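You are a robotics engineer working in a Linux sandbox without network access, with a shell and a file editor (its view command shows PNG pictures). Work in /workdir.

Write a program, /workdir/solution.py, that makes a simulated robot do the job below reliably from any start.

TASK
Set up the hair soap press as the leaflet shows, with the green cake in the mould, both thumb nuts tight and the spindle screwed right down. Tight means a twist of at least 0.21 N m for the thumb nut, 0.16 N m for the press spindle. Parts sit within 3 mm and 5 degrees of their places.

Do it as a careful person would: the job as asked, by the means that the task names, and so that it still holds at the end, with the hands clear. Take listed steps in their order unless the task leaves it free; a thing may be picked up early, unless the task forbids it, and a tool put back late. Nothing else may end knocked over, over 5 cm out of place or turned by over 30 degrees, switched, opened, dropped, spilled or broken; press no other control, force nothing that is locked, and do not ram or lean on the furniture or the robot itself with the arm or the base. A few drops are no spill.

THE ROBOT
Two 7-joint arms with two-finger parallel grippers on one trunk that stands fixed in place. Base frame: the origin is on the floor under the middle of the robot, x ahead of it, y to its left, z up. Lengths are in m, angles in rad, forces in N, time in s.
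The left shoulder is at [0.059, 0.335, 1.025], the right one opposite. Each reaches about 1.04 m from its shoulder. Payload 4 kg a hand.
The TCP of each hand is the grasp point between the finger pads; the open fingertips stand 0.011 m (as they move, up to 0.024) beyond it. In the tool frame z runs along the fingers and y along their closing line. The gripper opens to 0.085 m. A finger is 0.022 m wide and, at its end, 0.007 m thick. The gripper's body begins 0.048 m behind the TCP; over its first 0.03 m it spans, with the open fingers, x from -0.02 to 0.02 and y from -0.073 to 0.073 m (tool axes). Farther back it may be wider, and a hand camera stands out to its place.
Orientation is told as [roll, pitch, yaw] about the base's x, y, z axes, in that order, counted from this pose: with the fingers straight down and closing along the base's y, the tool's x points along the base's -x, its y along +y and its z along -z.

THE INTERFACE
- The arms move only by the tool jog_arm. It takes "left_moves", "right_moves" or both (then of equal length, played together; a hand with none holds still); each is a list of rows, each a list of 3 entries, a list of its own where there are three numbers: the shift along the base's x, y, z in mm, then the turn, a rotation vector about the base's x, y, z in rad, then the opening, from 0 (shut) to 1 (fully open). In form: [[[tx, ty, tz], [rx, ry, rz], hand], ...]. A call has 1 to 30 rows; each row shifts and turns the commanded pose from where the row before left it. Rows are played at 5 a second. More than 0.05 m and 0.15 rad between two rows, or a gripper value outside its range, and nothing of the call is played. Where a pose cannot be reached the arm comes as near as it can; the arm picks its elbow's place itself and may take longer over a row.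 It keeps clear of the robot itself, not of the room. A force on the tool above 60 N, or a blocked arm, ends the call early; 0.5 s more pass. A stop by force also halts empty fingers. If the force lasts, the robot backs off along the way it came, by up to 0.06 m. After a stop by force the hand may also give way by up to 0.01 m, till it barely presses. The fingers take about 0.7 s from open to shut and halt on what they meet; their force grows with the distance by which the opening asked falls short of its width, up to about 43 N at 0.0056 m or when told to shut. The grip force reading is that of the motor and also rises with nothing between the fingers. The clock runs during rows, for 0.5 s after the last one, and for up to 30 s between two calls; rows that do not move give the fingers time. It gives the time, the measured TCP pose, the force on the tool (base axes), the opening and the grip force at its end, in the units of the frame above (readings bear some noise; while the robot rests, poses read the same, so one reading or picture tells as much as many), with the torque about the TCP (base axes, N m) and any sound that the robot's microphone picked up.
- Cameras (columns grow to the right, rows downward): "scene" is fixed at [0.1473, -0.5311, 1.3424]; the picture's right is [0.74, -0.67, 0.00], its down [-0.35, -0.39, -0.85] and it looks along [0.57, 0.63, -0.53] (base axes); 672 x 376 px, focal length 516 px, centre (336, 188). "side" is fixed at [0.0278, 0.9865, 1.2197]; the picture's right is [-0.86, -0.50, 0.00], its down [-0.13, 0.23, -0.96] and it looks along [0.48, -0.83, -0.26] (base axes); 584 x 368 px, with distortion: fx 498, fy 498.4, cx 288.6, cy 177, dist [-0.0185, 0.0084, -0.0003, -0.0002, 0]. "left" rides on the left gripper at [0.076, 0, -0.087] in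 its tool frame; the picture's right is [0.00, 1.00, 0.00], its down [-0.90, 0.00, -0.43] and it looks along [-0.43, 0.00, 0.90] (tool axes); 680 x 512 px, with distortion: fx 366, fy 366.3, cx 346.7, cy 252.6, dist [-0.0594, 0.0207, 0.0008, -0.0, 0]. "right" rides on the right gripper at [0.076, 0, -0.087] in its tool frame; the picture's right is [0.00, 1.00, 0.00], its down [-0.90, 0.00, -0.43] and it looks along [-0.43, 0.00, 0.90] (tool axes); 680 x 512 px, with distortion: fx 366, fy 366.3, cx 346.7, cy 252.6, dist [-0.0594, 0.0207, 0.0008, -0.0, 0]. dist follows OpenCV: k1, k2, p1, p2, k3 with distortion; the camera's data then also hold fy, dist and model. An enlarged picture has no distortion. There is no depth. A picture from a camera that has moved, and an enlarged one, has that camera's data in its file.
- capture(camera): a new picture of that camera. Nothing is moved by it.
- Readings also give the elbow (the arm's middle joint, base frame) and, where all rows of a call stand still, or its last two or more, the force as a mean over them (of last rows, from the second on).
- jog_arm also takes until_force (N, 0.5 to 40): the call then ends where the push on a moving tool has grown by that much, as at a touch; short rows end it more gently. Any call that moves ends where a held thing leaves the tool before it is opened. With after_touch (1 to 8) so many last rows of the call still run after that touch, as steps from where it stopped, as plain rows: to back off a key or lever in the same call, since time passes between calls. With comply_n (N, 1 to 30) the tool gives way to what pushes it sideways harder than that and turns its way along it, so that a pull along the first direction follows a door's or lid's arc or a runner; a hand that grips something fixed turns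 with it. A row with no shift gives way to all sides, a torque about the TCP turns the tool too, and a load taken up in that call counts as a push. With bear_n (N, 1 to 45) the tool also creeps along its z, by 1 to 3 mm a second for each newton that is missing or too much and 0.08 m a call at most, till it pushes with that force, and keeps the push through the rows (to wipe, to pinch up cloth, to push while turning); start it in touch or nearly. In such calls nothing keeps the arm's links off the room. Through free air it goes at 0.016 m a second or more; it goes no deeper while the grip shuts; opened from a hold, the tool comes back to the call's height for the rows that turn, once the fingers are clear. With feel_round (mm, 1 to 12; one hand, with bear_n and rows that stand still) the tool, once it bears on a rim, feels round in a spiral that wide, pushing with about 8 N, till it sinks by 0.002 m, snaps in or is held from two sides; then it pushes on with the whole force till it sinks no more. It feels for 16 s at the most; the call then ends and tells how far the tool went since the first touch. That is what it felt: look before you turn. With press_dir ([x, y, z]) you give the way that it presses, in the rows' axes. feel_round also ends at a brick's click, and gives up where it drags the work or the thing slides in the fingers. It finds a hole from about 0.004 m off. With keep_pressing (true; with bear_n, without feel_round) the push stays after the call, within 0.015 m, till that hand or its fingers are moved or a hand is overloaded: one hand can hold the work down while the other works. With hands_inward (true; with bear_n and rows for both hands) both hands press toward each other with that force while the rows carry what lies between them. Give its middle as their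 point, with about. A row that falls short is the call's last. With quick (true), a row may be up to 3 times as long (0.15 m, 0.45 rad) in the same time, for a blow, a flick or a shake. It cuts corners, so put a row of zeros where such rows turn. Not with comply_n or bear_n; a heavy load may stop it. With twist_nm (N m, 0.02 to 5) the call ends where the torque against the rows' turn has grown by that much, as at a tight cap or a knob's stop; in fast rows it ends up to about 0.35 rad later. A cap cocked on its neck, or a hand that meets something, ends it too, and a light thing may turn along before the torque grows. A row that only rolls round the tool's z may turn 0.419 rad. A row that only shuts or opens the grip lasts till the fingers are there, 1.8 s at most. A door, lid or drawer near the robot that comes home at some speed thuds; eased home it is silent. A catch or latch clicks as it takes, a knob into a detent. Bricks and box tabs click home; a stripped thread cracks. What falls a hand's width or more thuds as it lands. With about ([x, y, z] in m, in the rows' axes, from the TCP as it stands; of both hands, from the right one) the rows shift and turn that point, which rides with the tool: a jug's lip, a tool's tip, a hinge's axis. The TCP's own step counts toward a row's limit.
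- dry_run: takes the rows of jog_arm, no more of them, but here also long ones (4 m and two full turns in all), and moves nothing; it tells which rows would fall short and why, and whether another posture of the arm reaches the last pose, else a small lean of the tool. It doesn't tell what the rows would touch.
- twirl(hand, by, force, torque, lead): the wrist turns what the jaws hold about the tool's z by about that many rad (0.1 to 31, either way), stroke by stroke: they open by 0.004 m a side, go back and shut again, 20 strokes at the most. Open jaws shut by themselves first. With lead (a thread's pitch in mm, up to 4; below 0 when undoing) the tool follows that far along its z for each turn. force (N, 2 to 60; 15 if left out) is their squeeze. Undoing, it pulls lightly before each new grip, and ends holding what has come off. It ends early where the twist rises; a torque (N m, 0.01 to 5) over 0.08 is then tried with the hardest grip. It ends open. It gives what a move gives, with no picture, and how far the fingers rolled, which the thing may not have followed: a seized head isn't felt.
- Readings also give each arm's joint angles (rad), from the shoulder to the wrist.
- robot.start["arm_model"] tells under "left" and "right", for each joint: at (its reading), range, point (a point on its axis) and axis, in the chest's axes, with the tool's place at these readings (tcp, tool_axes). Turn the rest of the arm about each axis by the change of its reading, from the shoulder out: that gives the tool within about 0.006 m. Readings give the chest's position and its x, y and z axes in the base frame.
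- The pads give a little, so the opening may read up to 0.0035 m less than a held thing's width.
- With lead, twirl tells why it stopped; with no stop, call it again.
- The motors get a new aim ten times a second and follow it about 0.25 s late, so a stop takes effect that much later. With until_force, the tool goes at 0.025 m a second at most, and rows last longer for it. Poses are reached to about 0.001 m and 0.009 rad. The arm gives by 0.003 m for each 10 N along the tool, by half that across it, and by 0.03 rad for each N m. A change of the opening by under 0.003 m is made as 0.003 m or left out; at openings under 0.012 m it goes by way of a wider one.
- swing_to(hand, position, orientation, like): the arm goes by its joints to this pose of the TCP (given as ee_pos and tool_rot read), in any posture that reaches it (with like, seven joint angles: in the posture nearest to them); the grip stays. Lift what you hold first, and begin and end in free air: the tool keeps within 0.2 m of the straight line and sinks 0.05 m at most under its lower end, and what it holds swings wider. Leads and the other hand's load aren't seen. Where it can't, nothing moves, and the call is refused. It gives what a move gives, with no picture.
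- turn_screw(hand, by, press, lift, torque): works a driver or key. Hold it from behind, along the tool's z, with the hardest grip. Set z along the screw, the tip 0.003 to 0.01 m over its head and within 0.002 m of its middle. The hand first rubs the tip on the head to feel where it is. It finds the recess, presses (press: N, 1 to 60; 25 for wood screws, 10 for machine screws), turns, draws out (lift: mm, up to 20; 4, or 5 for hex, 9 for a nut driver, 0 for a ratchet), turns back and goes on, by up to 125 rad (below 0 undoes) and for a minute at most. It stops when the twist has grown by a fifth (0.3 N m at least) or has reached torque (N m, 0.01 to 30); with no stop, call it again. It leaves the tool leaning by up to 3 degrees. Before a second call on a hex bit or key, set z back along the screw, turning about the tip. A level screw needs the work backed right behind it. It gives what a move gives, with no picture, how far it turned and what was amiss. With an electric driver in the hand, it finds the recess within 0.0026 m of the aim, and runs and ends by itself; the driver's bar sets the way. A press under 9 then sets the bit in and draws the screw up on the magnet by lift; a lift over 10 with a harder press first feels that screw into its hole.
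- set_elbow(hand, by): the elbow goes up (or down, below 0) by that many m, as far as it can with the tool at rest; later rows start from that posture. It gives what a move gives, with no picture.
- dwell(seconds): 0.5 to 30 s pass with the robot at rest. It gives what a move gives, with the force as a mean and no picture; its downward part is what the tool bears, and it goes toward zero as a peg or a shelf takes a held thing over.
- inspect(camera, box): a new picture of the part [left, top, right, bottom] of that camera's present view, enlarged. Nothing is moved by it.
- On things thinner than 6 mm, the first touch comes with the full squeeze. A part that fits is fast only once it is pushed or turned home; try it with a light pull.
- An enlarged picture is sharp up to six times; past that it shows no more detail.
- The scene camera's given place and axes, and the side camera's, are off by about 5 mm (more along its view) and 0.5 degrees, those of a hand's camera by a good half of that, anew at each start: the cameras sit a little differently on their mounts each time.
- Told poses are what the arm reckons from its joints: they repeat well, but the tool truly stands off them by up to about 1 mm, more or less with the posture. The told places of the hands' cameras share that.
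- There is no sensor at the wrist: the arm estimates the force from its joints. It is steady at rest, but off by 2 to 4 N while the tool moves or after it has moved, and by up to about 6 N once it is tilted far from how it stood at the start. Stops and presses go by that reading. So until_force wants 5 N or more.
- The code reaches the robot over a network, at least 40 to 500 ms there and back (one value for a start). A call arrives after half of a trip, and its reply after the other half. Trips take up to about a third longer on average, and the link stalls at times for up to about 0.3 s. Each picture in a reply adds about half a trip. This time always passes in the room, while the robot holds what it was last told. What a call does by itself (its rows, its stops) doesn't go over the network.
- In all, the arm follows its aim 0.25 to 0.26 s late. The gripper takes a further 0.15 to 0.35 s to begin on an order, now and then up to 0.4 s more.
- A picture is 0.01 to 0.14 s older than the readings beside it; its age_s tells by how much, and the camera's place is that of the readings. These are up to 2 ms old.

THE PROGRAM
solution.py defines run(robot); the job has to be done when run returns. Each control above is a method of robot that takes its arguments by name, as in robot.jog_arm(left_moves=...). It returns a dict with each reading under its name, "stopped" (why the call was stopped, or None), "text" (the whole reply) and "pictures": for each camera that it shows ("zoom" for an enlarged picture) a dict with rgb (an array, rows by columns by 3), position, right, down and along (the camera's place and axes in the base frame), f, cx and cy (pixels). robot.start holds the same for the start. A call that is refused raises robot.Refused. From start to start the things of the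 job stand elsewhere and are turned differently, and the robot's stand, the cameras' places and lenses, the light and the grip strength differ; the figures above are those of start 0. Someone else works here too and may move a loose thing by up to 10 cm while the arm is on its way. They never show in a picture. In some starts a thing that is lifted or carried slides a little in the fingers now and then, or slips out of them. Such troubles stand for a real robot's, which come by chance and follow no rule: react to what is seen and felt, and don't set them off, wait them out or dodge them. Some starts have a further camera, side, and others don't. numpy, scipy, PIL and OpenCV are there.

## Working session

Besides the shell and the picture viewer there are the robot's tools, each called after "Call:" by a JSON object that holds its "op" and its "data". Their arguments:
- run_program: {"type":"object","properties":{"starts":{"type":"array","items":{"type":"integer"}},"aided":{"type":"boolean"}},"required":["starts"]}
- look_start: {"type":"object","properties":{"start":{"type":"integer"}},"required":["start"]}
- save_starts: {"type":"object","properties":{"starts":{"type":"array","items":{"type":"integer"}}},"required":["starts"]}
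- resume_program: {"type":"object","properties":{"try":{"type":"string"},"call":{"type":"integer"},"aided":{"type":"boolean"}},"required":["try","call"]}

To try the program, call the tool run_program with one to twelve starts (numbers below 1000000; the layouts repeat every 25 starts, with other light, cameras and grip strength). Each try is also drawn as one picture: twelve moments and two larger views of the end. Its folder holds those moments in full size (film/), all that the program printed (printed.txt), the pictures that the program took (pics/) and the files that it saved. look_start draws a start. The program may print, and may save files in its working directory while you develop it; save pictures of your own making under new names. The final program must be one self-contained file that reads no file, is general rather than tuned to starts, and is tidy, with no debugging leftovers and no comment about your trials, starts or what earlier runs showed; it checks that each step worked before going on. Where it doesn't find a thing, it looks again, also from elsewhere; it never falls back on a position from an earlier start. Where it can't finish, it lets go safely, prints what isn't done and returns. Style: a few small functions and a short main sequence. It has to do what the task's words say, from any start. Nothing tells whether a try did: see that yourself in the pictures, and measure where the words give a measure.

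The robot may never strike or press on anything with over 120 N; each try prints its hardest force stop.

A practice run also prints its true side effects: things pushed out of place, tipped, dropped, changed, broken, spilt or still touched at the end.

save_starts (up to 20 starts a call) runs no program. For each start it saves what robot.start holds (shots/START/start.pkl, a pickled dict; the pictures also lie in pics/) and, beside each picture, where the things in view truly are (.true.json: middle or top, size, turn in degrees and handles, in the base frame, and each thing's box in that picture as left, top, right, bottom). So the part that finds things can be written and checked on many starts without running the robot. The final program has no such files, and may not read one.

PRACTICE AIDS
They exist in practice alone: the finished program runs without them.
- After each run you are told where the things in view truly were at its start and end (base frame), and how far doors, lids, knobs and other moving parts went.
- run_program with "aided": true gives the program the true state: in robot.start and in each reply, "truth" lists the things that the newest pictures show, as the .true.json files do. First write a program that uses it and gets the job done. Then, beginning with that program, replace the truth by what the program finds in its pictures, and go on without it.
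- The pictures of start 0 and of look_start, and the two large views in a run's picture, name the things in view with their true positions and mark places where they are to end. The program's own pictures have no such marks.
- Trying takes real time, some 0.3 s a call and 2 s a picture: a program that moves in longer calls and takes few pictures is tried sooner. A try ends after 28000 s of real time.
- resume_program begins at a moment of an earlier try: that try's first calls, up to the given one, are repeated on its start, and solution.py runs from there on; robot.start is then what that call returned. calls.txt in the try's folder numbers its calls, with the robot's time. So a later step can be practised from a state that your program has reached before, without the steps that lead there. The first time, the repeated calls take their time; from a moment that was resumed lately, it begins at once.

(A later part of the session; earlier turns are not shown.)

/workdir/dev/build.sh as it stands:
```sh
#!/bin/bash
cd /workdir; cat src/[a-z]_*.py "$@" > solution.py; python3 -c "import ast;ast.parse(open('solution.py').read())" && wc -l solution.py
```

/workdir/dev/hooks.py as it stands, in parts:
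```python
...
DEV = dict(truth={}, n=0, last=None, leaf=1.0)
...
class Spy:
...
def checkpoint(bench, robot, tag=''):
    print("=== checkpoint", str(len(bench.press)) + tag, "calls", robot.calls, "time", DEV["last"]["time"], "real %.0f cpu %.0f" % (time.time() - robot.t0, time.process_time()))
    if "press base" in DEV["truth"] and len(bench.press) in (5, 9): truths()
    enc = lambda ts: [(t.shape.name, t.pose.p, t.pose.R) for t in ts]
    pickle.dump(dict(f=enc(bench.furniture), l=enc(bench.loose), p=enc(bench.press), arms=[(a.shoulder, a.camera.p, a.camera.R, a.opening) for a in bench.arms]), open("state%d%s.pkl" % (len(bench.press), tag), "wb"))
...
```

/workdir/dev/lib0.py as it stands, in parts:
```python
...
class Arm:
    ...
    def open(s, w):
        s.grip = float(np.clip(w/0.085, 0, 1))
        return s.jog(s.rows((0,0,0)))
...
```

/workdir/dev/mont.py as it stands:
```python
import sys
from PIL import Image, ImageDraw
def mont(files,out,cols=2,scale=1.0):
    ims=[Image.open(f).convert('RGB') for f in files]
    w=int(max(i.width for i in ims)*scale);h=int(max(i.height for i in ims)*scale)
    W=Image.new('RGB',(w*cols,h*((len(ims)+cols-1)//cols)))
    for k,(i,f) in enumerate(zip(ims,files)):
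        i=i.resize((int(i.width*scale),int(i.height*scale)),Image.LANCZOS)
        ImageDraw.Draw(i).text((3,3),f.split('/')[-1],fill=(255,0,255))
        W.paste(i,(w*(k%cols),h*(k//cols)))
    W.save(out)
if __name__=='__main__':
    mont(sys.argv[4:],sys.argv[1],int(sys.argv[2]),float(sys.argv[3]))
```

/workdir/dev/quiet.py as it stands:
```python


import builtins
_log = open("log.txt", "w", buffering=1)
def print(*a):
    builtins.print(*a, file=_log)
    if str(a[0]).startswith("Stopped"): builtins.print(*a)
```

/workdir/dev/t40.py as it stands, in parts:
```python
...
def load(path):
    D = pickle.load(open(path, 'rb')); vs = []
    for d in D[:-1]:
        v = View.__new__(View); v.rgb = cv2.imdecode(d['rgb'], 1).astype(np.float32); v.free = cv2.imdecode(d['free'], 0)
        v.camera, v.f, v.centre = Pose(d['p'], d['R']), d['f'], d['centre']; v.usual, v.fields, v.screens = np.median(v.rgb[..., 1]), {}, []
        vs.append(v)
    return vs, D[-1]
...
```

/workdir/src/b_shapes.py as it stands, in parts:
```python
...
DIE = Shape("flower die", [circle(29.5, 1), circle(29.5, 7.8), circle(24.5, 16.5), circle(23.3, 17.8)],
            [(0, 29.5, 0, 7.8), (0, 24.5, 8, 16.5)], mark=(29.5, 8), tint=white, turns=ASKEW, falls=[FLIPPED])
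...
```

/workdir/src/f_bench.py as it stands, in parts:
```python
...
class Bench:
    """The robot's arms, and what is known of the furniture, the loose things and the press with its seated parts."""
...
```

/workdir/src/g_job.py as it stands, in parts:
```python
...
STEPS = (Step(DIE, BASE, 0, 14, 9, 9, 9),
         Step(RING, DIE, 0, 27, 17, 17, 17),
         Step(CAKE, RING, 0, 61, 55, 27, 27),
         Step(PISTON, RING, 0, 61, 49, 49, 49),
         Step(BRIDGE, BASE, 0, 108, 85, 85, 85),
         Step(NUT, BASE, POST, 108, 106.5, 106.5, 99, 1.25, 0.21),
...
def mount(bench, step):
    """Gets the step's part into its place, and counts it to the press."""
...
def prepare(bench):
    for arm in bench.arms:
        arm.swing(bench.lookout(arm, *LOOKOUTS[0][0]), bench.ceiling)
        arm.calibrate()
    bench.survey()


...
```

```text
truly, at the start (base frame, m): press base middle [0.731, 0.018, 0.808], turned -90.0 degrees; flower die middle [0.567, 0.163, 0.763], turned -72.0 degrees; mould ring middle [0.736, 0.173, 0.776], turned -90.0 degrees; soap cake middle [0.659, 0.156, 0.765], turned 108.0 degrees; press piston middle [0.602, 0.284, 0.766], turned -69.0 degrees; press bridge middle [0.606, 0.017, 0.761], turned -90.0 degrees; thumb nut middle [0.547, -0.055, 0.761], turned -173.0 degrees; thumb nut middle [0.561, -0.133, 0.761], turned 2.0 degrees; press spindle middle [0.689, -0.129, 0.775], turned 3.0 degrees; shampoo bar middle [0.638, -0.29, 0.755], turned -94.0 degrees; parts stand middle [0.752, -0.162, 0.766], turned -90.0 degrees; green mailer left inner wall middle [0.658, -0.401, 0.746], turned to 0.0 degrees (shut 90.0, open 0.0); hair oil carton middle [0.758, -0.285, 0.756], turned -94.0 degrees; green mailer left wall top middle [0.658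, -0.435, 0.746], turned to 0.0 degrees (shut 90.0, open 0.0); green mailer left front ear middle [0.572, -0.48, 0.746], turned to -0.0 degrees (shut 90.0, open 0.0); green mailer left outer wall middle [0.658, -0.47, 0.746], turned to -0.0 degrees (shut 90.0, open 0.0)
truly, at the end (base frame, m): press base middle [0.732, 0.017, 0.808], turned -90.0 degrees; flower die middle [0.732, 0.018, 0.772], turned -53.0 degrees; mould ring middle [0.732, 0.019, 0.793], turned -130.0 degrees; soap cake middle [0.732, 0.017, 0.792], turned 98.0 degrees; press piston middle [0.733, 0.019, 0.819], turned -89.0 degrees; press bridge middle [0.733, 0.017, 0.846], turned -90.0 degrees; thumb nut middle [0.732, 0.087, 0.86], turned 174.0 degrees; thumb nut middle [0.732, -0.053, 0.86], turned -25.0 degrees; press spindle middle [0.733, 0.017, 0.862], turned 150.0 degrees; green mailer left front ear middle [0.572, -0.48, 0.746], turned to -0.0 degrees (shut 90.0, open 0.0); green mailer front wall middle [0.57, -0.6, 0.746], turned to 0.0 degrees (shut 90.0, open 0.0); green mailer left outer wall middle [0.658, -0.47, 0.746], turned to -0.0 degrees (shut 90.0, open 0.0); green mailer left wall top middle [0.658, -0.435, 0.746], turned to 0.0 degrees (shut 90.0, open 0.0); green mailer left inner wall middle [0.658, -0.401, 0.746], turned to 0.0 degrees (shut 90.0, open 0.0); green mailer middle [0.658, -0.6, 0.746], turned -90.0 degrees; green mailer left back ear middle [0.745, -0.48, 0.746], turned to 0.0 degrees (shut 90.0, open 0.0)
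truly, parts that move: green mailer left inner wall turns from 90 (shut) to 0 (open) degrees: 0 at the start, 0 to 0 on the way, 0 at the end; green mailer left wall top turns from 90 (shut) to 0 (open) degrees: 0 at the start, 0 to 0 on the way, 0 at the end; green mailer left front ear turns from 90 (shut) to 0 (open) degrees: -0 at the start, -0 to -0 on the way, -0 at the end; green mailer left outer wall turns from 90 (shut) to 0 (open) degrees: -0 at the start, -0 to -0 on the way, -0 at the end; green mailer front wall turns from 90 (shut) to 0 (open) degrees: 0 at the start, 0 to 0 on the way, 0 at the end; green mailer right front ear turns from 90 (shut) to 0 (open) degrees: -0 at the start, -0 to -0 on the way, -0 at the end; green mailer left back ear turns from 90 (shut) to 0 (open) degrees: 0 at the start, 0 to 0 on the way, 0 at the end

start 68: the program ran to its end; ended at 1458 s after 624 calls; force stops 0; side effects: none; picture: runs/056_start68/film.png
truly, at the start (base frame, m): press base middle [0.713, 0.03, 0.808], turned -90.0 degrees; flower die middle [0.593, 0.18, 0.763], turned -90.0 degrees; mould ring middle [0.742, 0.169, 0.776], turned 2.0 degrees; soap cake middle [0.661, 0.169, 0.765], turned 78.0 degrees; press piston middle [0.735, 0.264, 0.77], turned -48.0 degrees; press bridge middle [0.541, 0.048, 0.761], turned -103.0 degrees; thumb nut middle [0.628, -0.11, 0.761], turned -90.0 degrees; thumb nut middle [0.562, -0.128, 0.761], turned -28.0 degrees; press spindle middle [0.735, -0.245, 0.76], turned -57.0 degrees; shampoo bar middle [0.638, -0.29, 0.755], turned -94.0 degrees; parts stand middle [0.733, -0.15, 0.766], turned -90.0 degrees; green mailer left inner wall middle [0.658, -0.401, 0.746], turned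 to 0.0 degrees (shut 90.0, open 0.0); hair oil carton middle [0.761, -0.289, 0.756], turned -88.0 degrees; green mailer left wall top middle [0.658, -0.435, 0.746], turned to 0.0 degrees (shut 90.0, open 0.0); green mailer left front ear middle [0.572, -0.48, 0.746], turned to -0.0 degrees (shut 90.0, open 0.0); green mailer left outer wall middle [0.658, -0.47, 0.746], turned to -0.0 degrees (shut 90.0, open 0.0)
truly, at the end (base frame, m): press base middle [0.713, 0.03, 0.808], turned -90.0 degrees; flower die middle [0.713, 0.03, 0.772], turned -113.0 degrees; mould ring middle [0.712, 0.03, 0.793], turned 3.0 degrees; soap cake middle [0.712, 0.031, 0.792], turned 79.0 degrees; press piston middle [0.712, 0.03, 0.819], turned -66.0 degrees; press bridge middle [0.713, 0.031, 0.846], turned -90.0 degrees; thumb nut middle [0.713, 0.1, 0.86], turned -98.0 degrees; thumb nut middle [0.713, -0.04, 0.86], turned -54.0 degrees; press spindle middle [0.713, 0.031, 0.862], turned 110.0 degrees; green mailer left front ear middle [0.572, -0.48, 0.746], turned to -0.0 degrees (shut 90.0, open 0.0); green mailer front wall middle [0.57, -0.6, 0.746], turned to 0.0 degrees (shut 90.0, open 0.0); green mailer left outer wall middle [0.658, -0.47, 0.746], turned to -0.0 degrees (shut 90.0, open 0.0); green mailer left wall top middle [0.658, -0.435, 0.746], turned to 0.0 degrees (shut 90.0, open 0.0); green mailer middle [0.658, -0.6, 0.746], turned -90.0 degrees; green mailer left inner wall middle [0.658, -0.401, 0.746], turned to 0.0 degrees (shut 90.0, open 0.0); green mailer right front ear middle [0.572, -0.72, 0.746], turned to -0.0 degrees (shut 90.0, open 0.0)
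truly, parts that move: green mailer left inner wall turns from 90 (shut) to 0 (open) degrees: 0 at the start, 0 to 0 on the way, 0 at the end; green mailer left wall top turns from 90 (shut) to 0 (open) degrees: 0 at the start, 0 to 0 on the way, 0 at the end; green mailer left front ear turns from 90 (shut) to 0 (open) degrees: -0 at the start, -0 to -0 on the way, -0 at the end; green mailer left outer wall turns from 90 (shut) to 0 (open) degrees: -0 at the start, -0 to -0 on the way, -0 at the end; green mailer front wall turns from 90 (shut) to 0 (open) degrees: 0 at the start, 0 to 0 on the way, 0 at the end; green mailer right front ear turns from 90 (shut) to 0 (open) degrees: -0 at the start, -0 to -0 on the way, -0 at the end; green mailer left back ear turns from 90 (shut) to 0 (open) degrees: 0 at the start, 0 to 0 on the way, 0 at the end

start 69: the program ran to its end; ended at 1781 s after 692 calls; force stops 0; side effects: none; picture: runs/056_start69/film.png
truly, at the start (base frame, m): press base middle [0.726, -0.092, 0.808], turned -89.0 degrees; flower die middle [0.575, 0.164, 0.761], turned 111.0 degrees; mould ring middle [0.742, 0.132, 0.776], turned 17.0 degrees; soap cake middle [0.636, 0.068, 0.765], turned -142.0 degrees; press piston middle [0.859, 0.178, 0.766], turned -133.0 degrees; press bridge middle [0.544, -0.094, 0.761], turned -88.0 degrees; thumb nut middle [0.629, -0.161, 0.761], turned 121.0 degrees; thumb nut middle [0.547, -0.259, 0.761], turned 100.0 degrees; press spindle middle [0.72, -0.325, 0.775], turned -2.0 degrees; shampoo bar middle [0.638, -0.39, 0.755], turned -94.0 degrees; parts stand middle [0.75, -0.271, 0.766], turned -89.0 degrees; green mailer left inner wall middle [0.658, -0.501, 0.746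], turned to 0.0 degrees (shut 90.0, open 0.0); hair oil carton middle [0.758, -0.385, 0.756], turned -94.0 degrees; green mailer left wall top middle [0.658, -0.535, 0.746], turned to 0.0 degrees (shut 90.0, open 0.0); green mailer left front ear middle [0.572, -0.58, 0.746], turned to -0.0 degrees (shut 90.0, open 0.0); green mailer left outer wall middle [0.658, -0.57, 0.746], turned to -0.0 degrees (shut 90.0, open 0.0)
truly, at the end (base frame, m): press base middle [0.726, -0.091, 0.808], turned -89.0 degrees; flower die middle [0.726, -0.091, 0.772], turned 68.0 degrees; mould ring middle [0.726, -0.091, 0.793], turned 13.0 degrees; soap cake middle [0.726, -0.092, 0.792], turned -150.0 degrees; press piston middle [0.726, -0.091, 0.819], turned -143.0 degrees; press bridge middle [0.727, -0.092, 0.846], turned -89.0 degrees; thumb nut middle [0.725, -0.021, 0.86], turned 96.0 degrees; thumb nut middle [0.728, -0.161, 0.86], turned 83.0 degrees; press spindle middle [0.727, -0.092, 0.862], turned -89.0 degrees; green mailer left front ear middle [0.572, -0.58, 0.746], turned to -0.0 degrees (shut 90.0, open 0.0); green mailer left inner wall middle [0.658, -0.501, 0.746], turned to 0.0 degrees (shut 90.0, open 0.0); green mailer left wall top middle [0.658, -0.535, 0.746], turned to 0.0 degrees (shut 90.0, open 0.0); shampoo bar middle [0.638, -0.39, 0.755], turned -94.0 degrees; green mailer left outer wall middle [0.658, -0.57, 0.746], turned to -0.0 degrees (shut 90.0, open 0.0); green mailer front wall middle [0.571, -0.7, 0.746], turned to 0.0 degrees (shut 90.0, open 0.0); green mailer left back ear middle [0.745, -0.58, 0.746], turned to 0.0 degrees (shut 90.0, open 0.0)
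truly, parts that move: green mailer left inner wall turns from 90 (shut) to 0 (open) degrees: 0 at the start, 0 to 0 on the way, 0 at the end; green mailer left wall top turns from 90 (shut) to 0 (open) degrees: 0 at the start, 0 to 0 on the way, 0 at the end; green mailer left front ear turns from 90 (shut) to 0 (open) degrees: -0 at the start, -0 to -0 on the way, -0 at the end; green mailer left outer wall turns from 90 (shut) to 0 (open) degrees: -0 at the start, -0 to -0 on the way, -0 at the end; green mailer front wall turns from 90 (shut) to 0 (open) degrees: 0 at the start, 0 to 0 on the way, 0 at the end; green mailer left back ear turns from 90 (shut) to 0 (open) degrees: 0 at the start, 0 to 0 on the way, 0 at the end
Trouble: the mould ring has been moved.
Trouble: the mould ring is not on the press.

start 70: the program ran to its end; ended at 1898 s after 783 calls; force stops 0; side effects: none; picture: runs/056_start70/film.png
truly, at the start (base frame, m): press base middle [0.715, 0.107, 0.808], turned -35.0 degrees; flower die middle [0.529, 0.313, 0.763], turned 120.0 degrees; mould ring middle [0.713, 0.285, 0.776], turned -92.0 degrees; soap cake middle [0.649, 0.362, 0.765], turned 93.0 degrees; press piston middle [0.743, 0.391, 0.767], turned 136.0 degrees; press bridge middle [0.579, 0.134, 0.761], turned -92.0 degrees; thumb nut middle [0.563, -0.003, 0.761], turned 9.0 degrees; thumb nut middle [0.647, -0.082, 0.761], turned -11.0 degrees; press spindle middle [0.77, -0.154, 0.765], turned -70.0 degrees; shampoo bar middle [0.638, -0.19, 0.755], turned -94.0 degrees; parts stand middle [0.719, -0.05, 0.766], turned -92.0 degrees; green mailer left inner wall middle [0.658, -0.301, 0.746], turned to 0.0 degrees (shut 90.0, open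 0.0); green mailer left front ear middle [0.571, -0.38, 0.746], turned to -0.0 degrees (shut 90.0, open 0.0); work board middle [0.769, 0.129, 0.749], turned -92.0 degrees; green mailer left wall top middle [0.658, -0.335, 0.746], turned to 0.0 degrees (shut 90.0, open 0.0); hair oil carton middle [0.774, -0.183, 0.756], turned -94.0 degrees
truly, at the end (base frame, m): press base middle [0.716, 0.107, 0.808], turned -35.0 degrees; flower die middle [0.717, 0.106, 0.772], turned 108.0 degrees; mould ring middle [0.718, 0.106, 0.793], turned -107.0 degrees; soap cake middle [0.715, 0.107, 0.792], turned 84.0 degrees; press piston middle [0.718, 0.106, 0.819], turned 120.0 degrees; press bridge middle [0.717, 0.107, 0.846], turned 144.0 degrees; thumb nut middle [0.659, 0.147, 0.86], turned -3.0 degrees; thumb nut middle [0.773, 0.066, 0.86], turned -33.0 degrees; press spindle middle [0.717, 0.107, 0.862], turned -41.0 degrees; green mailer front wall middle [0.57, -0.5, 0.746], turned to 0.0 degrees (shut 90.0, open 0.0); green mailer left front ear middle [0.571, -0.38, 0.746], turned to -0.0 degrees (shut 90.0, open 0.0); green mailer right front ear middle [0.572, -0.62, 0.746], turned to -0.0 degrees (shut 90.0, open 0.0); green mailer middle [0.658, -0.5, 0.746], turned -90.0 degrees; green mailer left outer wall middle [0.658, -0.37, 0.746], turned to -0.0 degrees (shut 90.0, open 0.0); green mailer right outer wall middle [0.658, -0.63, 0.746], turned to -0.0 degrees (shut 90.0, open 0.0); green mailer left wall top middle [0.658, -0.335, 0.746], turned to 0.0 degrees (shut 90.0, open 0.0)
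truly, parts that move: green mailer left inner wall turns from 90 (shut) to 0 (open) degrees: 0 at the start, 0 to 0 on the way, 0 at the end; green mailer left front ear turns from 90 (shut) to 0 (open) degrees: -0 at the start, -0 to -0 on the way, -0 at the end; green mailer left wall top turns from 90 (shut) to 0 (open) degrees: 0 at the start, 0 to 0 on the way, 0 at the end; green mailer left outer wall turns from 90 (shut) to 0 (open) degrees: -0 at the start, -0 to -0 on the way, -0 at the end; green mailer front wall turns from 90 (shut) to 0 (open) degrees: 0 at the start, 0 to 0 on the way, 0 at the end; green mailer right outer wall turns from 90 (shut) to 0 (open) degrees: -0 at the start, -0 to -0 on the way, -0 at the end; green mailer back wall turns from 90 (shut) to 0 (open) degrees: -0 at the start, -0 to -0 on the way, -0 at the end; green mailer left back ear turns from 90 (shut) to 0 (open) degrees: 0 at the start, 0 to 0 on the way, 0 at the end

start 71: the program ran to its end; ended at 2608 s after 975 calls; force stops 0; side effects: none; picture: runs/056_start71/film.png
truly, at the start (base frame, m): press base middle [0.713, 0.08, 0.808], turned -90.0 degrees; flower die middle [0.677, 0.341, 0.761], turned -173.0 degrees; mould ring middle [0.718, 0.235, 0.776], turned -90.0 degrees; soap cake middle [0.594, 0.329, 0.765], turned -131.0 degrees; press piston middle [0.554, 0.245, 0.77], turned -53.0 degrees; press bridge middle [0.595, 0.09, 0.761], turned 73.0 degrees; thumb nut middle [0.518, -0.087, 0.761], turned -177.0 degrees; thumb nut middle [0.592, -0.134, 0.761], turned -13.0 degrees; press spindle middle [0.672, -0.193, 0.76], turned -131.0 degrees; shampoo bar middle [0.638, -0.24, 0.755], turned -94.0 degrees; green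 mailer left inner wall middle [0.658, -0.351, 0.746], turned to 0.0 degrees (shut 90.0, open 0.0); parts stand middle [0.733, -0.1, 0.766], turned -90.0 degrees; green mailer left front ear middle [0.572, -0.43, 0.746], turned to -0.0 degrees (shut 90.0, open 0.0); green mailer left wall top middle [0.658, -0.385, 0.746], turned to 0.0 degrees (shut 90.0, open 0.0); hair oil carton middle [0.758, -0.235, 0.756], turned -94.0 degrees; green mailer left outer wall middle [0.658, -0.42, 0.746], turned to -0.0 degrees (shut 90.0, open 0.0)
truly, at the end (base frame, m): press base middle [0.713, 0.08, 0.808], turned -91.0 degrees; flower die middle [0.713, 0.081, 0.772], turned 81.0 degrees; mould ring middle [0.713, 0.081, 0.793], turned -103.0 degrees; soap cake middle [0.712, 0.081, 0.792], turned -156.0 degrees; press piston middle [0.713, 0.082, 0.819], turned -64.0 degrees; press bridge middle [0.714, 0.081, 0.846], turned 89.0 degrees; thumb nut middle [0.714, 0.15, 0.86], turned 178.0 degrees; thumb nut middle [0.712, 0.01, 0.86], turned -29.0 degrees; press spindle middle [0.714, 0.081, 0.862], turned -11.0 degrees; green mailer front wall middle [0.57, -0.55, 0.746], turned to 0.0 degrees (shut 90.0, open 0.0); green mailer left front ear middle [0.572, -0.43, 0.746], turned to -0.0 degrees (shut 90.0, open 0.0); green mailer middle [0.658, -0.55, 0.746], turned -90.0 degrees; green mailer left outer wall middle [0.658, -0.42, 0.746], turned to -0.0 degrees (shut 90.0, open 0.0); green mailer right front ear middle [0.572, -0.67, 0.746], turned to -0.0 degrees (shut 90.0, open 0.0); green mailer left wall top middle [0.658, -0.385, 0.746], turned to 0.0 degrees (shut 90.0, open 0.0); green mailer left inner wall middle [0.658, -0.351, 0.746], turned to 0.0 degrees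 (shut 90.0, open 0.0)
truly, parts that move: green mailer left inner wall turns from 90 (shut) to 0 (open) degrees: 0 at the start, 0 to 0 on the way, 0 at the end; green mailer left front ear turns from 90 (shut) to 0 (open) degrees: -0 at the start, -0 to -0 on the way, -0 at the end; green mailer left wall top turns from 90 (shut) to 0 (open) degrees: 0 at the start, 0 to 0 on the way, 0 at the end; green mailer left outer wall turns from 90 (shut) to 0 (open) degrees: -0 at the start, -0 to -0 on the way, -0 at the end; green mailer front wall turns from 90 (shut) to 0 (open) degrees: 0 at the start, 0 to 0 on the way, 0 at the end; green mailer right front ear turns from 90 (shut) to 0 (open) degrees: -0 at the start, -0 to -0 on the way, -0 at the end; green mailer left back ear turns from 90 (shut) to 0 (open) degrees: 0 at the start, 0 to 0 on the way, 0 at the end
Trouble: the left arm was stopped on its way.
Trouble: the flower die is not on the press.
Trouble: the flower die has been moved.
Trouble: the flower die is not on the press.
Trouble: the flower die is not on the press.
Trouble: the flower die is not on the press.
Trouble: the flower die is not on the press.
Trouble: the flower die has been moved.
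Trouble: the flower die is not on the press.
Trouble: the flower die is not on the press.
Trouble: the flower die is not on the press.
```

```bash
cd /workdir; cmp solution.py dev/final_v3.py && echo same; ls runs | tail -13; python3 dev/mont.py /tmp/m.jpg 4 0.55 $(for s in 60 61 62 63 64 65 66 67 68 69 70 71; do ls runs/056_start$s/film/11_*; done)
```

```text
same
055_start47
056_start60
056_start61
056_start62
056_start63
056_start64
056_start65
056_start66
056_start67
056_start68
056_start69
056_start70
056_start71
```

View /tmp/m.jpg

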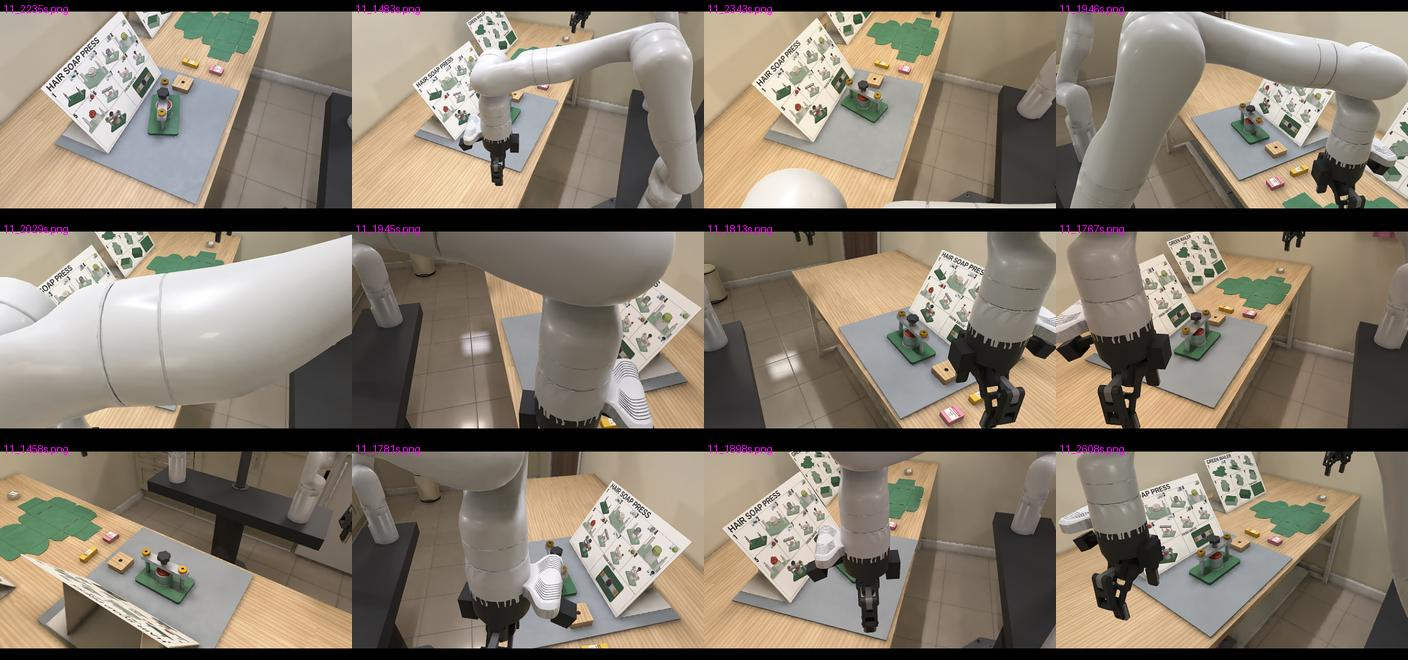

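View /workdir/runs/056_start71/film.png

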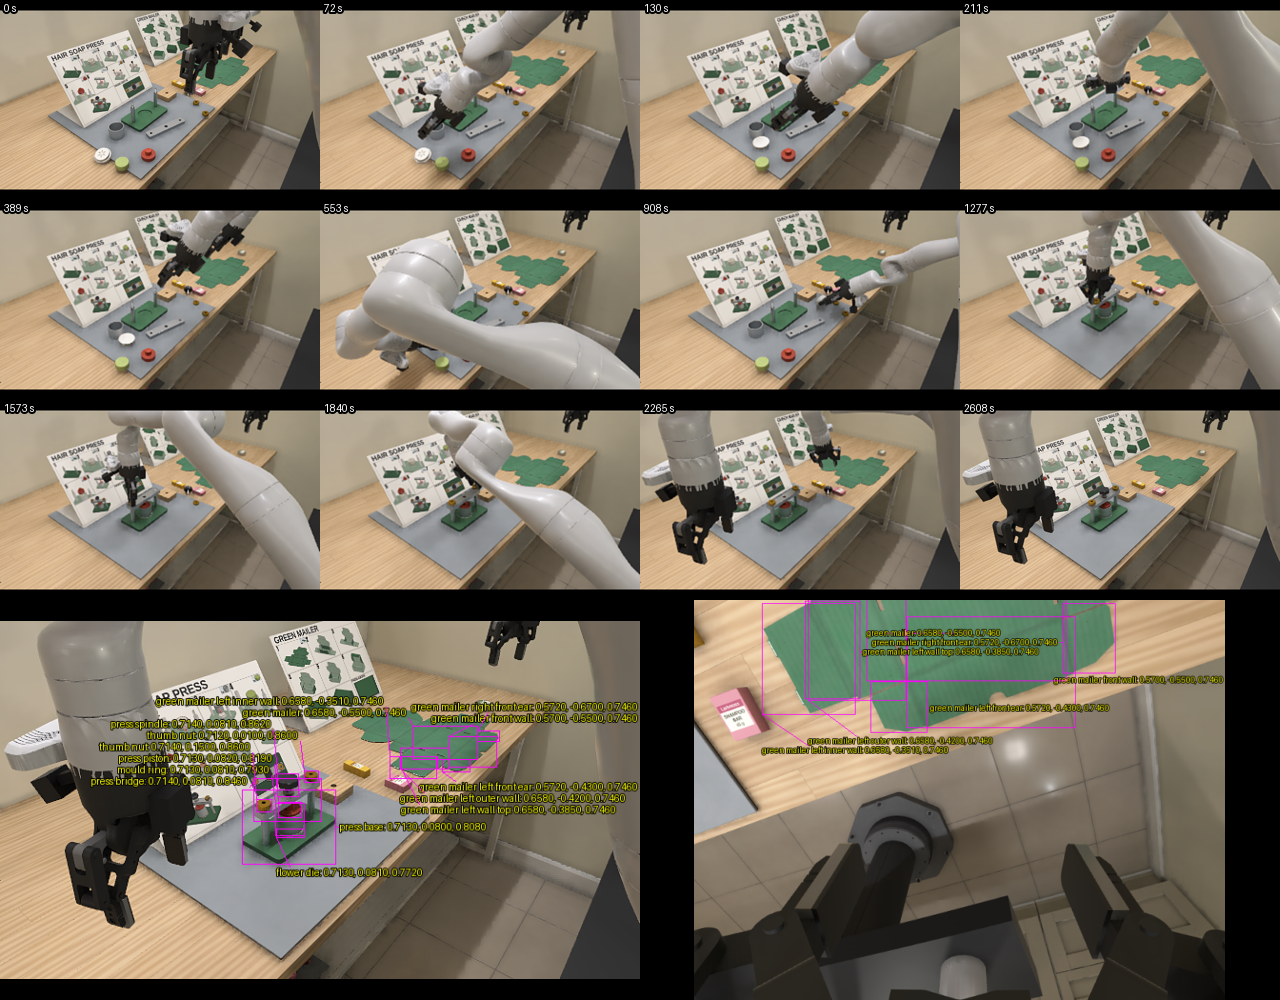

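```bash
cd /workdir; cat dev/yaws.py; cat dev/off2.py | head -40; ls runs/056_start71/pics | head -8; cat runs/056_start71/pics/$(ls runs/056_start71/pics | grep json | sed -n 14p); ls runs/056_start71; grep -n "inspect\|swing" runs/056_start71/calls.txt | awk '{printf "%s %s %s; ", substr($1, index($1,":")+1), $2, substr($4,1,1)}' | cut -c1-3000
```

```text
import pickle,glob,sys,numpy as np,re
for d in sys.argv[1:]:
    print('##',d, 'grip', re.findall(r'grip (\d+\.\d)', open((glob.glob(f'/workdir/runs/{d}/log.txt')+[f'/workdir/runs/{d}/printed.txt'])[0]).read())[:12]); hist={}
    for f in sorted(glob.glob(f'/workdir/runs/{d}/k*_press.pkl')):
        T=pickle.load(open(f,'rb'))[-1]
        if 'press base' not in T: continue
        b=np.array(T['press base'][0]['centre'])
        for n in ('thumb nut','press spindle'):
            for t in T.get(n,[]):
                c=(np.array(t['centre'])-b)*1000
                if c[2]>45 and np.hypot(*c[:2])<80:
                    key=n[-3:]+('' if n[0]=='p' else '+' if c[1]>0 else '-'); e=(round(c[2]),t['yaw']-T['press base'][0]['yaw'])
                    if hist.setdefault(key,[e])[-1]!=e: hist[key].append(e)
    for k,h in hist.items(): print('  ',k,[(z,int((h[0][1]-y+180)%360-180)) for z,y in h])
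"""offline helper: rebuild views from a run's pics"""
import json, sys, numpy as np, cv2, importlib.util
from PIL import Image
exec(open('/workdir/dev/final_v1.py').read() if len(sys.argv) < 2 or not sys.argv[1].endswith('.py') else open(sys.argv[1]).read())
np.set_printoptions(precision=2, suppress=True, linewidth=200)
def pic(run, n):
    j = json.load(open(f'/workdir/runs/{run}/pics/{n:03d}_zoom.json'))
    j['rgb'] = np.array(Image.open(f'/workdir/runs/{run}/pics/{n:03d}_zoom.png').convert('RGB'))
    return j
def tool_of(j):
    R = np.array([j['right'], j['down'], j['along']]).T
    u, _, vt = np.linalg.svd(R)
    return Pose(j['position'], u @ vt) @ CAMERA.inv
def calib(run, a, b):
    js = [pic(run, a), pic(run, b)]; tool = tool_of(js[0])
    views = [View(j, tool @ CAMERA) for j in js]
    camera, middle = views[0].camera, tool @ PADS.middle
    score, seen = best(locate(views, PADS, middle + camera.axis * depth, [tool.R], (6 * MM,) * 3, 1.5 * MM) for depth in (-7 * MM, 0, 7 * MM))
    return seen.inv @ camera
def view(run, n, cam, width):
    j = pic(run, n); tool = tool_of(j); v = View(j, tool @ cam); v.block_out_hand(tool, width); v.tool = tool
    return v
def draw(v, *things):
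    im = np.clip(v.rgb * (0.6 + 0.4 * v.free[..., None]), 0, 255).astype(np.uint8)
    for t in things:
        for a in v.outline(t.shape, t.pose)[1]:
            cv2.circle(im, tuple(int(k) for k in np.clip(np.round(a * 16), -1e6, 1e6)), 18, (255, 0, 255), -1, cv2.LINE_AA, 4)
    return im[..., ::-1]
000_left.json
000_left.png
000_right.json
000_right.png
000_scene.json
000_scene.png
000_side.json
000_side.png
{"position": [0.7376, 0.3309, 1.0051], "right": [-0.1298, -0.9915, -0.0033], "down": [-0.9602, 0.125, 0.2499], "along": [-0.2474, 0.0356, -0.9683], "f": 864.2, "cx": 344.1, "cy": 261.9, "age_s": 0.051}calls.txt
film
film.png
pics
printed.txt
solution.py
2 9.0 s; 3 9.1 i; 4 9.4 i; 6 19.2 s; 7 19.4 i; 8 19.6 i; 10 21.9 s; 11 22.0 i; 13 24.0 s; 14 24.1 i; 16 29.5 s; 17 29.7 i; 19 35.1 s; 20 35.2 i; 22 69.3 s; 24 71.9 i; 26 74.6 i; 28 80.6 i; 30 83.5 i; 33 92.2 i; 42 108.2 i; 44 111.1 i; 49 123.1 s; 50 123.3 i; 52 128.4 s; 53 128.6 i; 55 133.0 s; 56 133.1 i; 58 137.6 s; 59 137.7 i; 61 172.2 s; 63 175.6 i; 65 178.7 i; 67 185.7 i; 69 189.0 i; 72 200.4 i; 77 211.3 i; 79 214.6 i; 84 225.9 s; 85 226.0 i; 87 231.6 s; 88 231.7 i; 90 237.1 s; 91 237.2 i; 93 242.7 s; 94 242.8 i; 96 276.9 s; 98 279.1 i; 100 281.8 i; 102 287.5 i; 104 290.4 i; 107 302.2 i; 117 329.5 i; 119 332.4 i; 124 343.4 s; 125 343.5 i; 127 348.6 s; 128 348.8 i; 130 353.1 s; 131 353.2 i; 133 357.8 s; 134 357.9 i; 136 392.4 s; 138 395.6 i; 140 398.6 i; 142 405.8 s; 144 411.6 i; 146 415.0 i; 148 420.3 i; 150 423.6 i; 153 432.1 i; 163 462.0 i; 165 465.2 i; 170 475.8 s; 171 475.9 i; 173 482.8 s; 174 482.9 i; 176 488.3 s; 177 488.5 i; 179 493.9 s; 180 494.1 i; 182 528.2 s; 184 530.6 i; 186 533.2 i; 188 538.8 i; 190 541.7 i; 193 553.2 i; 203 581.0 i; 205 583.8 i; 210 594.2 s; 211 594.4 i; 213 599.5 s; 214 599.6 i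; 216 604.0 s; 217 604.1 i; 219 608.6 s; 220 608.8 i; 222 643.2 s; 224 646.6 i; 226 649.7 i; 228 656.1 i; 230 659.4 i; 233 670.4 i; 238 681.2 i; 240 684.5 i; 245 695.5 s; 246 695.6 i; 248 701.1 s; 249 701.3 i; 251 706.7 s; 252 706.9 i; 254 712.3 s; 255 712.4 i; 257 746.5 s; 259 748.9 i; 261 751.5 i; 263 757.1 i; 265 760.1 i; 268 771.5 i; 278 799.1 i; 280 802.1 i; 285 812.4 s; 286 812.5 i; 288 817.7 s; 289 817.8 i; 291 822.2 s; 292 822.4 i; 294 826.8 s; 295 827.0 i; 297 861.6 s; 299 865.0 i; 301 868.1 i; 303 874.5 i; 305 877.7 i; 308 889.4 i; 318 920.3 i; 320 923.6 i; 325 935.7 s; 326 935.8 i; 328 941.3 s; 329 941.4 i; 331 946.9 s; 332 947.0 i; 334 952.5 s; 335 952.6 i; 337 986.7 s; 339 988.9 i; 341 991.6 i; 343 1000.5 s; 345 1005.5 i; 347 1008.8 i; 349 1015.1 i; 351 1018.0 i; 354 1026.0 i; 359 1036.0 i; 360 1036.6 i; 367 1051.0 i; 369 1053.9 i; 371 1057.3 i; 373 1060.0 i; 376 1068.1 i; 381 1077.4 i; 382 1077.9 i; 389 1093.8 i; 391 1096.7 i; 393 1100.3 i; 395 1103.0 i; 398 1112.1 i; 403 1122.1 i; 404 1122.5 i; 411 1135.5 i; 413 1138.4 i; 415 1141.8 i; 417 1144.5 i; 420 1153.8 i; 425 1162.9 i; 427 1164.8 i; 428 1165.3 i; 435 1179.4 i; 437 1182.4 i; 439 1185.7 i; 441 1188.3 i; 444 1199.7 i; 449 1208.5 i; 450 1209.0 i; 457 1223.9 i; 459 1226.8 i; 461 1231.7 s; 463 1235.8 i; 465 1238.5 i; 467 1248.0 s; 469 1253.3 i; 471 1256.1 i; 474 1266.6 i; 479 1276.7 i; 480 1277.2 i; 487 1288.6 i; 489 1291.5 i; 491 1296.2 i; 493 1299.1 i; 643 1727.5 i; 645 1730.4 i; 647 1734.6 s; 649 1738.4 i; 651 1741.1 i; 653 1749.5 s; 655 1754.8 i; 657 1757.5 i; 660 1767.1 i; 665 1776.4 i; 666 1776.8 i; 673 1788.4 i; 675 1791.3 i; 677 1796.0 i; 679 1799.0 i; 829 2232.0 i; 831 2234.9 i; 833 2239.9 s; 835 2243.5 i; 837 2246.2 i; 839 2256.2 i; 841 2259.2 i; 844 2270.7 i; 850 2286.3 i; 857 2299.8 i; 859 2302.9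 i; 861 2309.9 s; 863 2314.2 i; 865 2317.2 i; 971 2599.5 i; 973 2
```

```bash
cd /workdir; cat > dev/tight.py <<'EOF'
"""nut angle past its seat in unaided runs: (true end yaw - true start yaw - the hand's turn while carrying)"""
import json, glob, sys, numpy as np
from numpy.linalg import norm
def cams(run):
    for f in sorted(glob.glob(f'/workdir/runs/{run}/pics/*_zoom.json')):
        j = json.load(open(f)); yield np.array(j['position']), np.array([j['right'], j['down'], j['along']]).T, j
def sees(c, p, far, px=70):
    q = c[1].T @ (np.array(p) - c[0]); j = c[2]
    return 0 < q[2] < far and norm(np.array([j['cx'], j['cy']]) + j['f'] * q[:2] / q[2] - (340, 256)) < px
def angles(run, nuts):
    C, out = list(cams(run)), []
    for (x0, y0, a0), (x1, y1, a1) in nuts:
        take = [i for i, c in enumerate(C) if sees(c, (x0, y0, 0.761), 0.18)]
        put = [i for i, c in enumerate(C) if sees(c, (x1, y1, 0.862), 0.21) and take and i > take[-1]]
        if not put: out.append(None); continue
        R = C[put[0]][1] @ C[take[-1]][1].T
        out.append(round((-(a1 - a0 - np.degrees(np.arctan2(R[1, 0], R[0, 0]))) + 180) % 360 - 180))
    return out
RUNS = {
60: [((.643,-.23,69),(.721,-.016,49)), ((.553,-.311,-113),(.77,-.147,-129))],
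61: [((.594,-.095,-65),(.735,.114,-68)), ((.677,-.175,-32),(.73,-.026,-46))],
62: [((.616,-.223,-136),(.668,-.079,-148)), ((.561,-.241,138),(.804,-.114,108))],
63: [((.565,.008,153),(.736,.205,145)), ((.617,-.052,113),(.732,.065,94))],
64: [((.548,-.17,-76),(.716,-.006,-92)), ((.538,-.267,108),(.72,-.146,90))],
65: [((.549,-.166,13),(.722,.035,16)), ((.585,-.234,-144),(.733,-.104,-158))],
66: [((.535,-.183,31),(.715,-.012,16)), ((.531,-.296,123),(.711,-.152,110))],
67: [((.547,-.055,-173),(.732,.087,174)), ((.561,-.133,2),(.732,-.053,-25))],
68: [((.628,-.11,-90),(.713,.1,-98)), ((.562,-.128,-28),(.713,-.04,-54))],
69: [((.629,-.161,121),(.725,-.021,96)), ((.547,-.259,100),(.728,-.161,83))],
70: [((.563,-.003,9),(.659,.147,-3)), ((.647,-.082,-11),(.773,.066,-33))],
71: [((.518,-.087,-177),(.714,.15,178)), ((.592,-.134,-13),(.712,.01,-29))]}
if __name__ == '__main__':
    for s, nuts in RUNS.items(): print(s, angles('056_start%d' % s, nuts))
EOF
python3 dev/tight.py
cat > dev/r16.py <<'EOF'

def run(robot):
    robot.start["arm_model"] = pickle.load(open(sorted(__import__("glob").glob("/workdir/shots/*/start.pkl"))[0], "rb"))["arm_model"]
    robot = Spy(robot)
    bench = Bench(robot); DEV["bench"] = bench
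    bench.dropped = {DIE}
    prepare(bench)
    mount(bench, STEPS[0])
    checkpoint(bench, robot)
EOF
dev/build.sh dev/hooks.py dev/quiet.py dev/r16.py
```

```text
60 [30, 25]
61 [23, 24]
62 [26, 34]
63 [None, 28]
64 [16, 24]
65 [21, 18]
66 [22, 24]
67 [28, 29]
68 [28, None]
69 [33, 23]
70 [27, 32]
71 [25, 23]
1381 solution.py
```

Call:
{"op": "resume_program", "data": {"try": "056_start71", "call": 47, "aided": true}}

```text
start 71: the program crashed; ended at 1328 s after 411 calls; force stops 0; side effects: none; picture: runs/057_start71/film.png
truly, at the start (base frame, m): press base middle [0.713, 0.08, 0.808], turned -90.0 degrees; flower die middle [0.677, 0.341, 0.761], turned -173.0 degrees; mould ring middle [0.718, 0.235, 0.776], turned -90.0 degrees; soap cake middle [0.594, 0.329, 0.765], turned -131.0 degrees; press piston middle [0.554, 0.245, 0.77], turned -53.0 degrees; press bridge middle [0.595, 0.09, 0.761], turned 73.0 degrees; thumb nut middle [0.518, -0.087, 0.761], turned -177.0 degrees; thumb nut middle [0.592, -0.134, 0.761], turned -13.0 degrees; press spindle middle [0.672, -0.193, 0.76], turned -131.0 degrees; shampoo bar middle [0.638, -0.24, 0.755], turned -94.0 degrees; green mailer left inner wall middle [0.658, -0.351, 0.746], turned to 0.0 degrees (shut 90.0, open 0.0); parts stand middle [0.733, -0.1, 0.766], turned -90.0 degrees; green mailer left front ear middle [0.572, -0.43, 0.746], turned to -0.0 degrees (shut 90.0, open 0.0); green mailer left wall top middle [0.658, -0.385, 0.746], turned to 0.0 degrees (shut 90.0, open 0.0); hair oil carton middle [0.758, -0.235, 0.756], turned -94.0 degrees; green mailer left outer wall middle [0.658, -0.42, 0.746], turned to -0.0 degrees (shut 90.0, open 0.0)
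truly, at the end (base frame, m): press base middle [0.713, 0.08, 0.808], turned -90.0 degrees; flower die middle [0.681, 0.275, 0.763], turned 123.0 degrees; mould ring middle [0.727, 0.229, 0.776], turned -91.0 degrees; soap cake middle [0.594, 0.329, 0.765], turned -131.0 degrees; press piston middle [0.554, 0.245, 0.77], turned -53.0 degrees; press bridge middle [0.595, 0.09, 0.761], turned 73.0 degrees; thumb nut middle [0.518, -0.087, 0.761], turned -177.0 degrees; thumb nut middle [0.592, -0.134, 0.761], turned -13.0 degrees; press spindle middle [0.672, -0.193, 0.76], turned -131.0 degrees; shampoo bar middle [0.638, -0.24, 0.755], turned -94.0 degrees; parts stand middle [0.733, -0.1, 0.766], turned -90.0 degrees; hair oil carton middle [0.758, -0.235, 0.756], turned -94.0 degrees; green mailer left inner wall middle [0.658, -0.351, 0.746], turned to 0.0 degrees (shut 90.0, open 0.0); work board middle [0.778, 0.08, 0.749], turned -90.0 degrees; green mailer left wall top middle [0.658, -0.385, 0.746], turned to 0.0 degrees (shut 90.0, open 0.0); green mailer left front ear middle [0.572, -0.43, 0.746], turned to -0.0 degrees (shut 90.0, open 0.0)
truly, parts that move: green mailer left inner wall turns from 90 (shut) to 0 (open) degrees: 0 at the start, 0 to 0 on the way, 0 at the end; green mailer left front ear turns from 90 (shut) to 0 (open) degrees: -0 at the start, -0 to -0 on the way, -0 at the end; green mailer left wall top turns from 90 (shut) to 0 (open) degrees: 0 at the start, 0 to 0 on the way, 0 at the end; green mailer left outer wall turns from 90 (shut) to 0 (open) degrees: -0 at the start, -0 to -0 on the way, -0 at the end; green mailer front wall turns from 90 (shut) to 0 (open) degrees: 0 at the start, 0 to 0 on the way, 0 at the end; green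 mailer right front ear turns from 90 (shut) to 0 (open) degrees: -0 at the start, -0 to -0 on the way, -0 at the end
Traceback (most recent call last):
  File "solution.py", line 1380, in run
    mount(bench, STEPS[0])
    ~~~~~^^^^^^^^^^^^^^^^^
  File "solution.py", line 1186, in mount
    raise Trouble(f"the {step.shape.name} is not in its place")
<run_path>.Trouble: the flower die is not in its place
```

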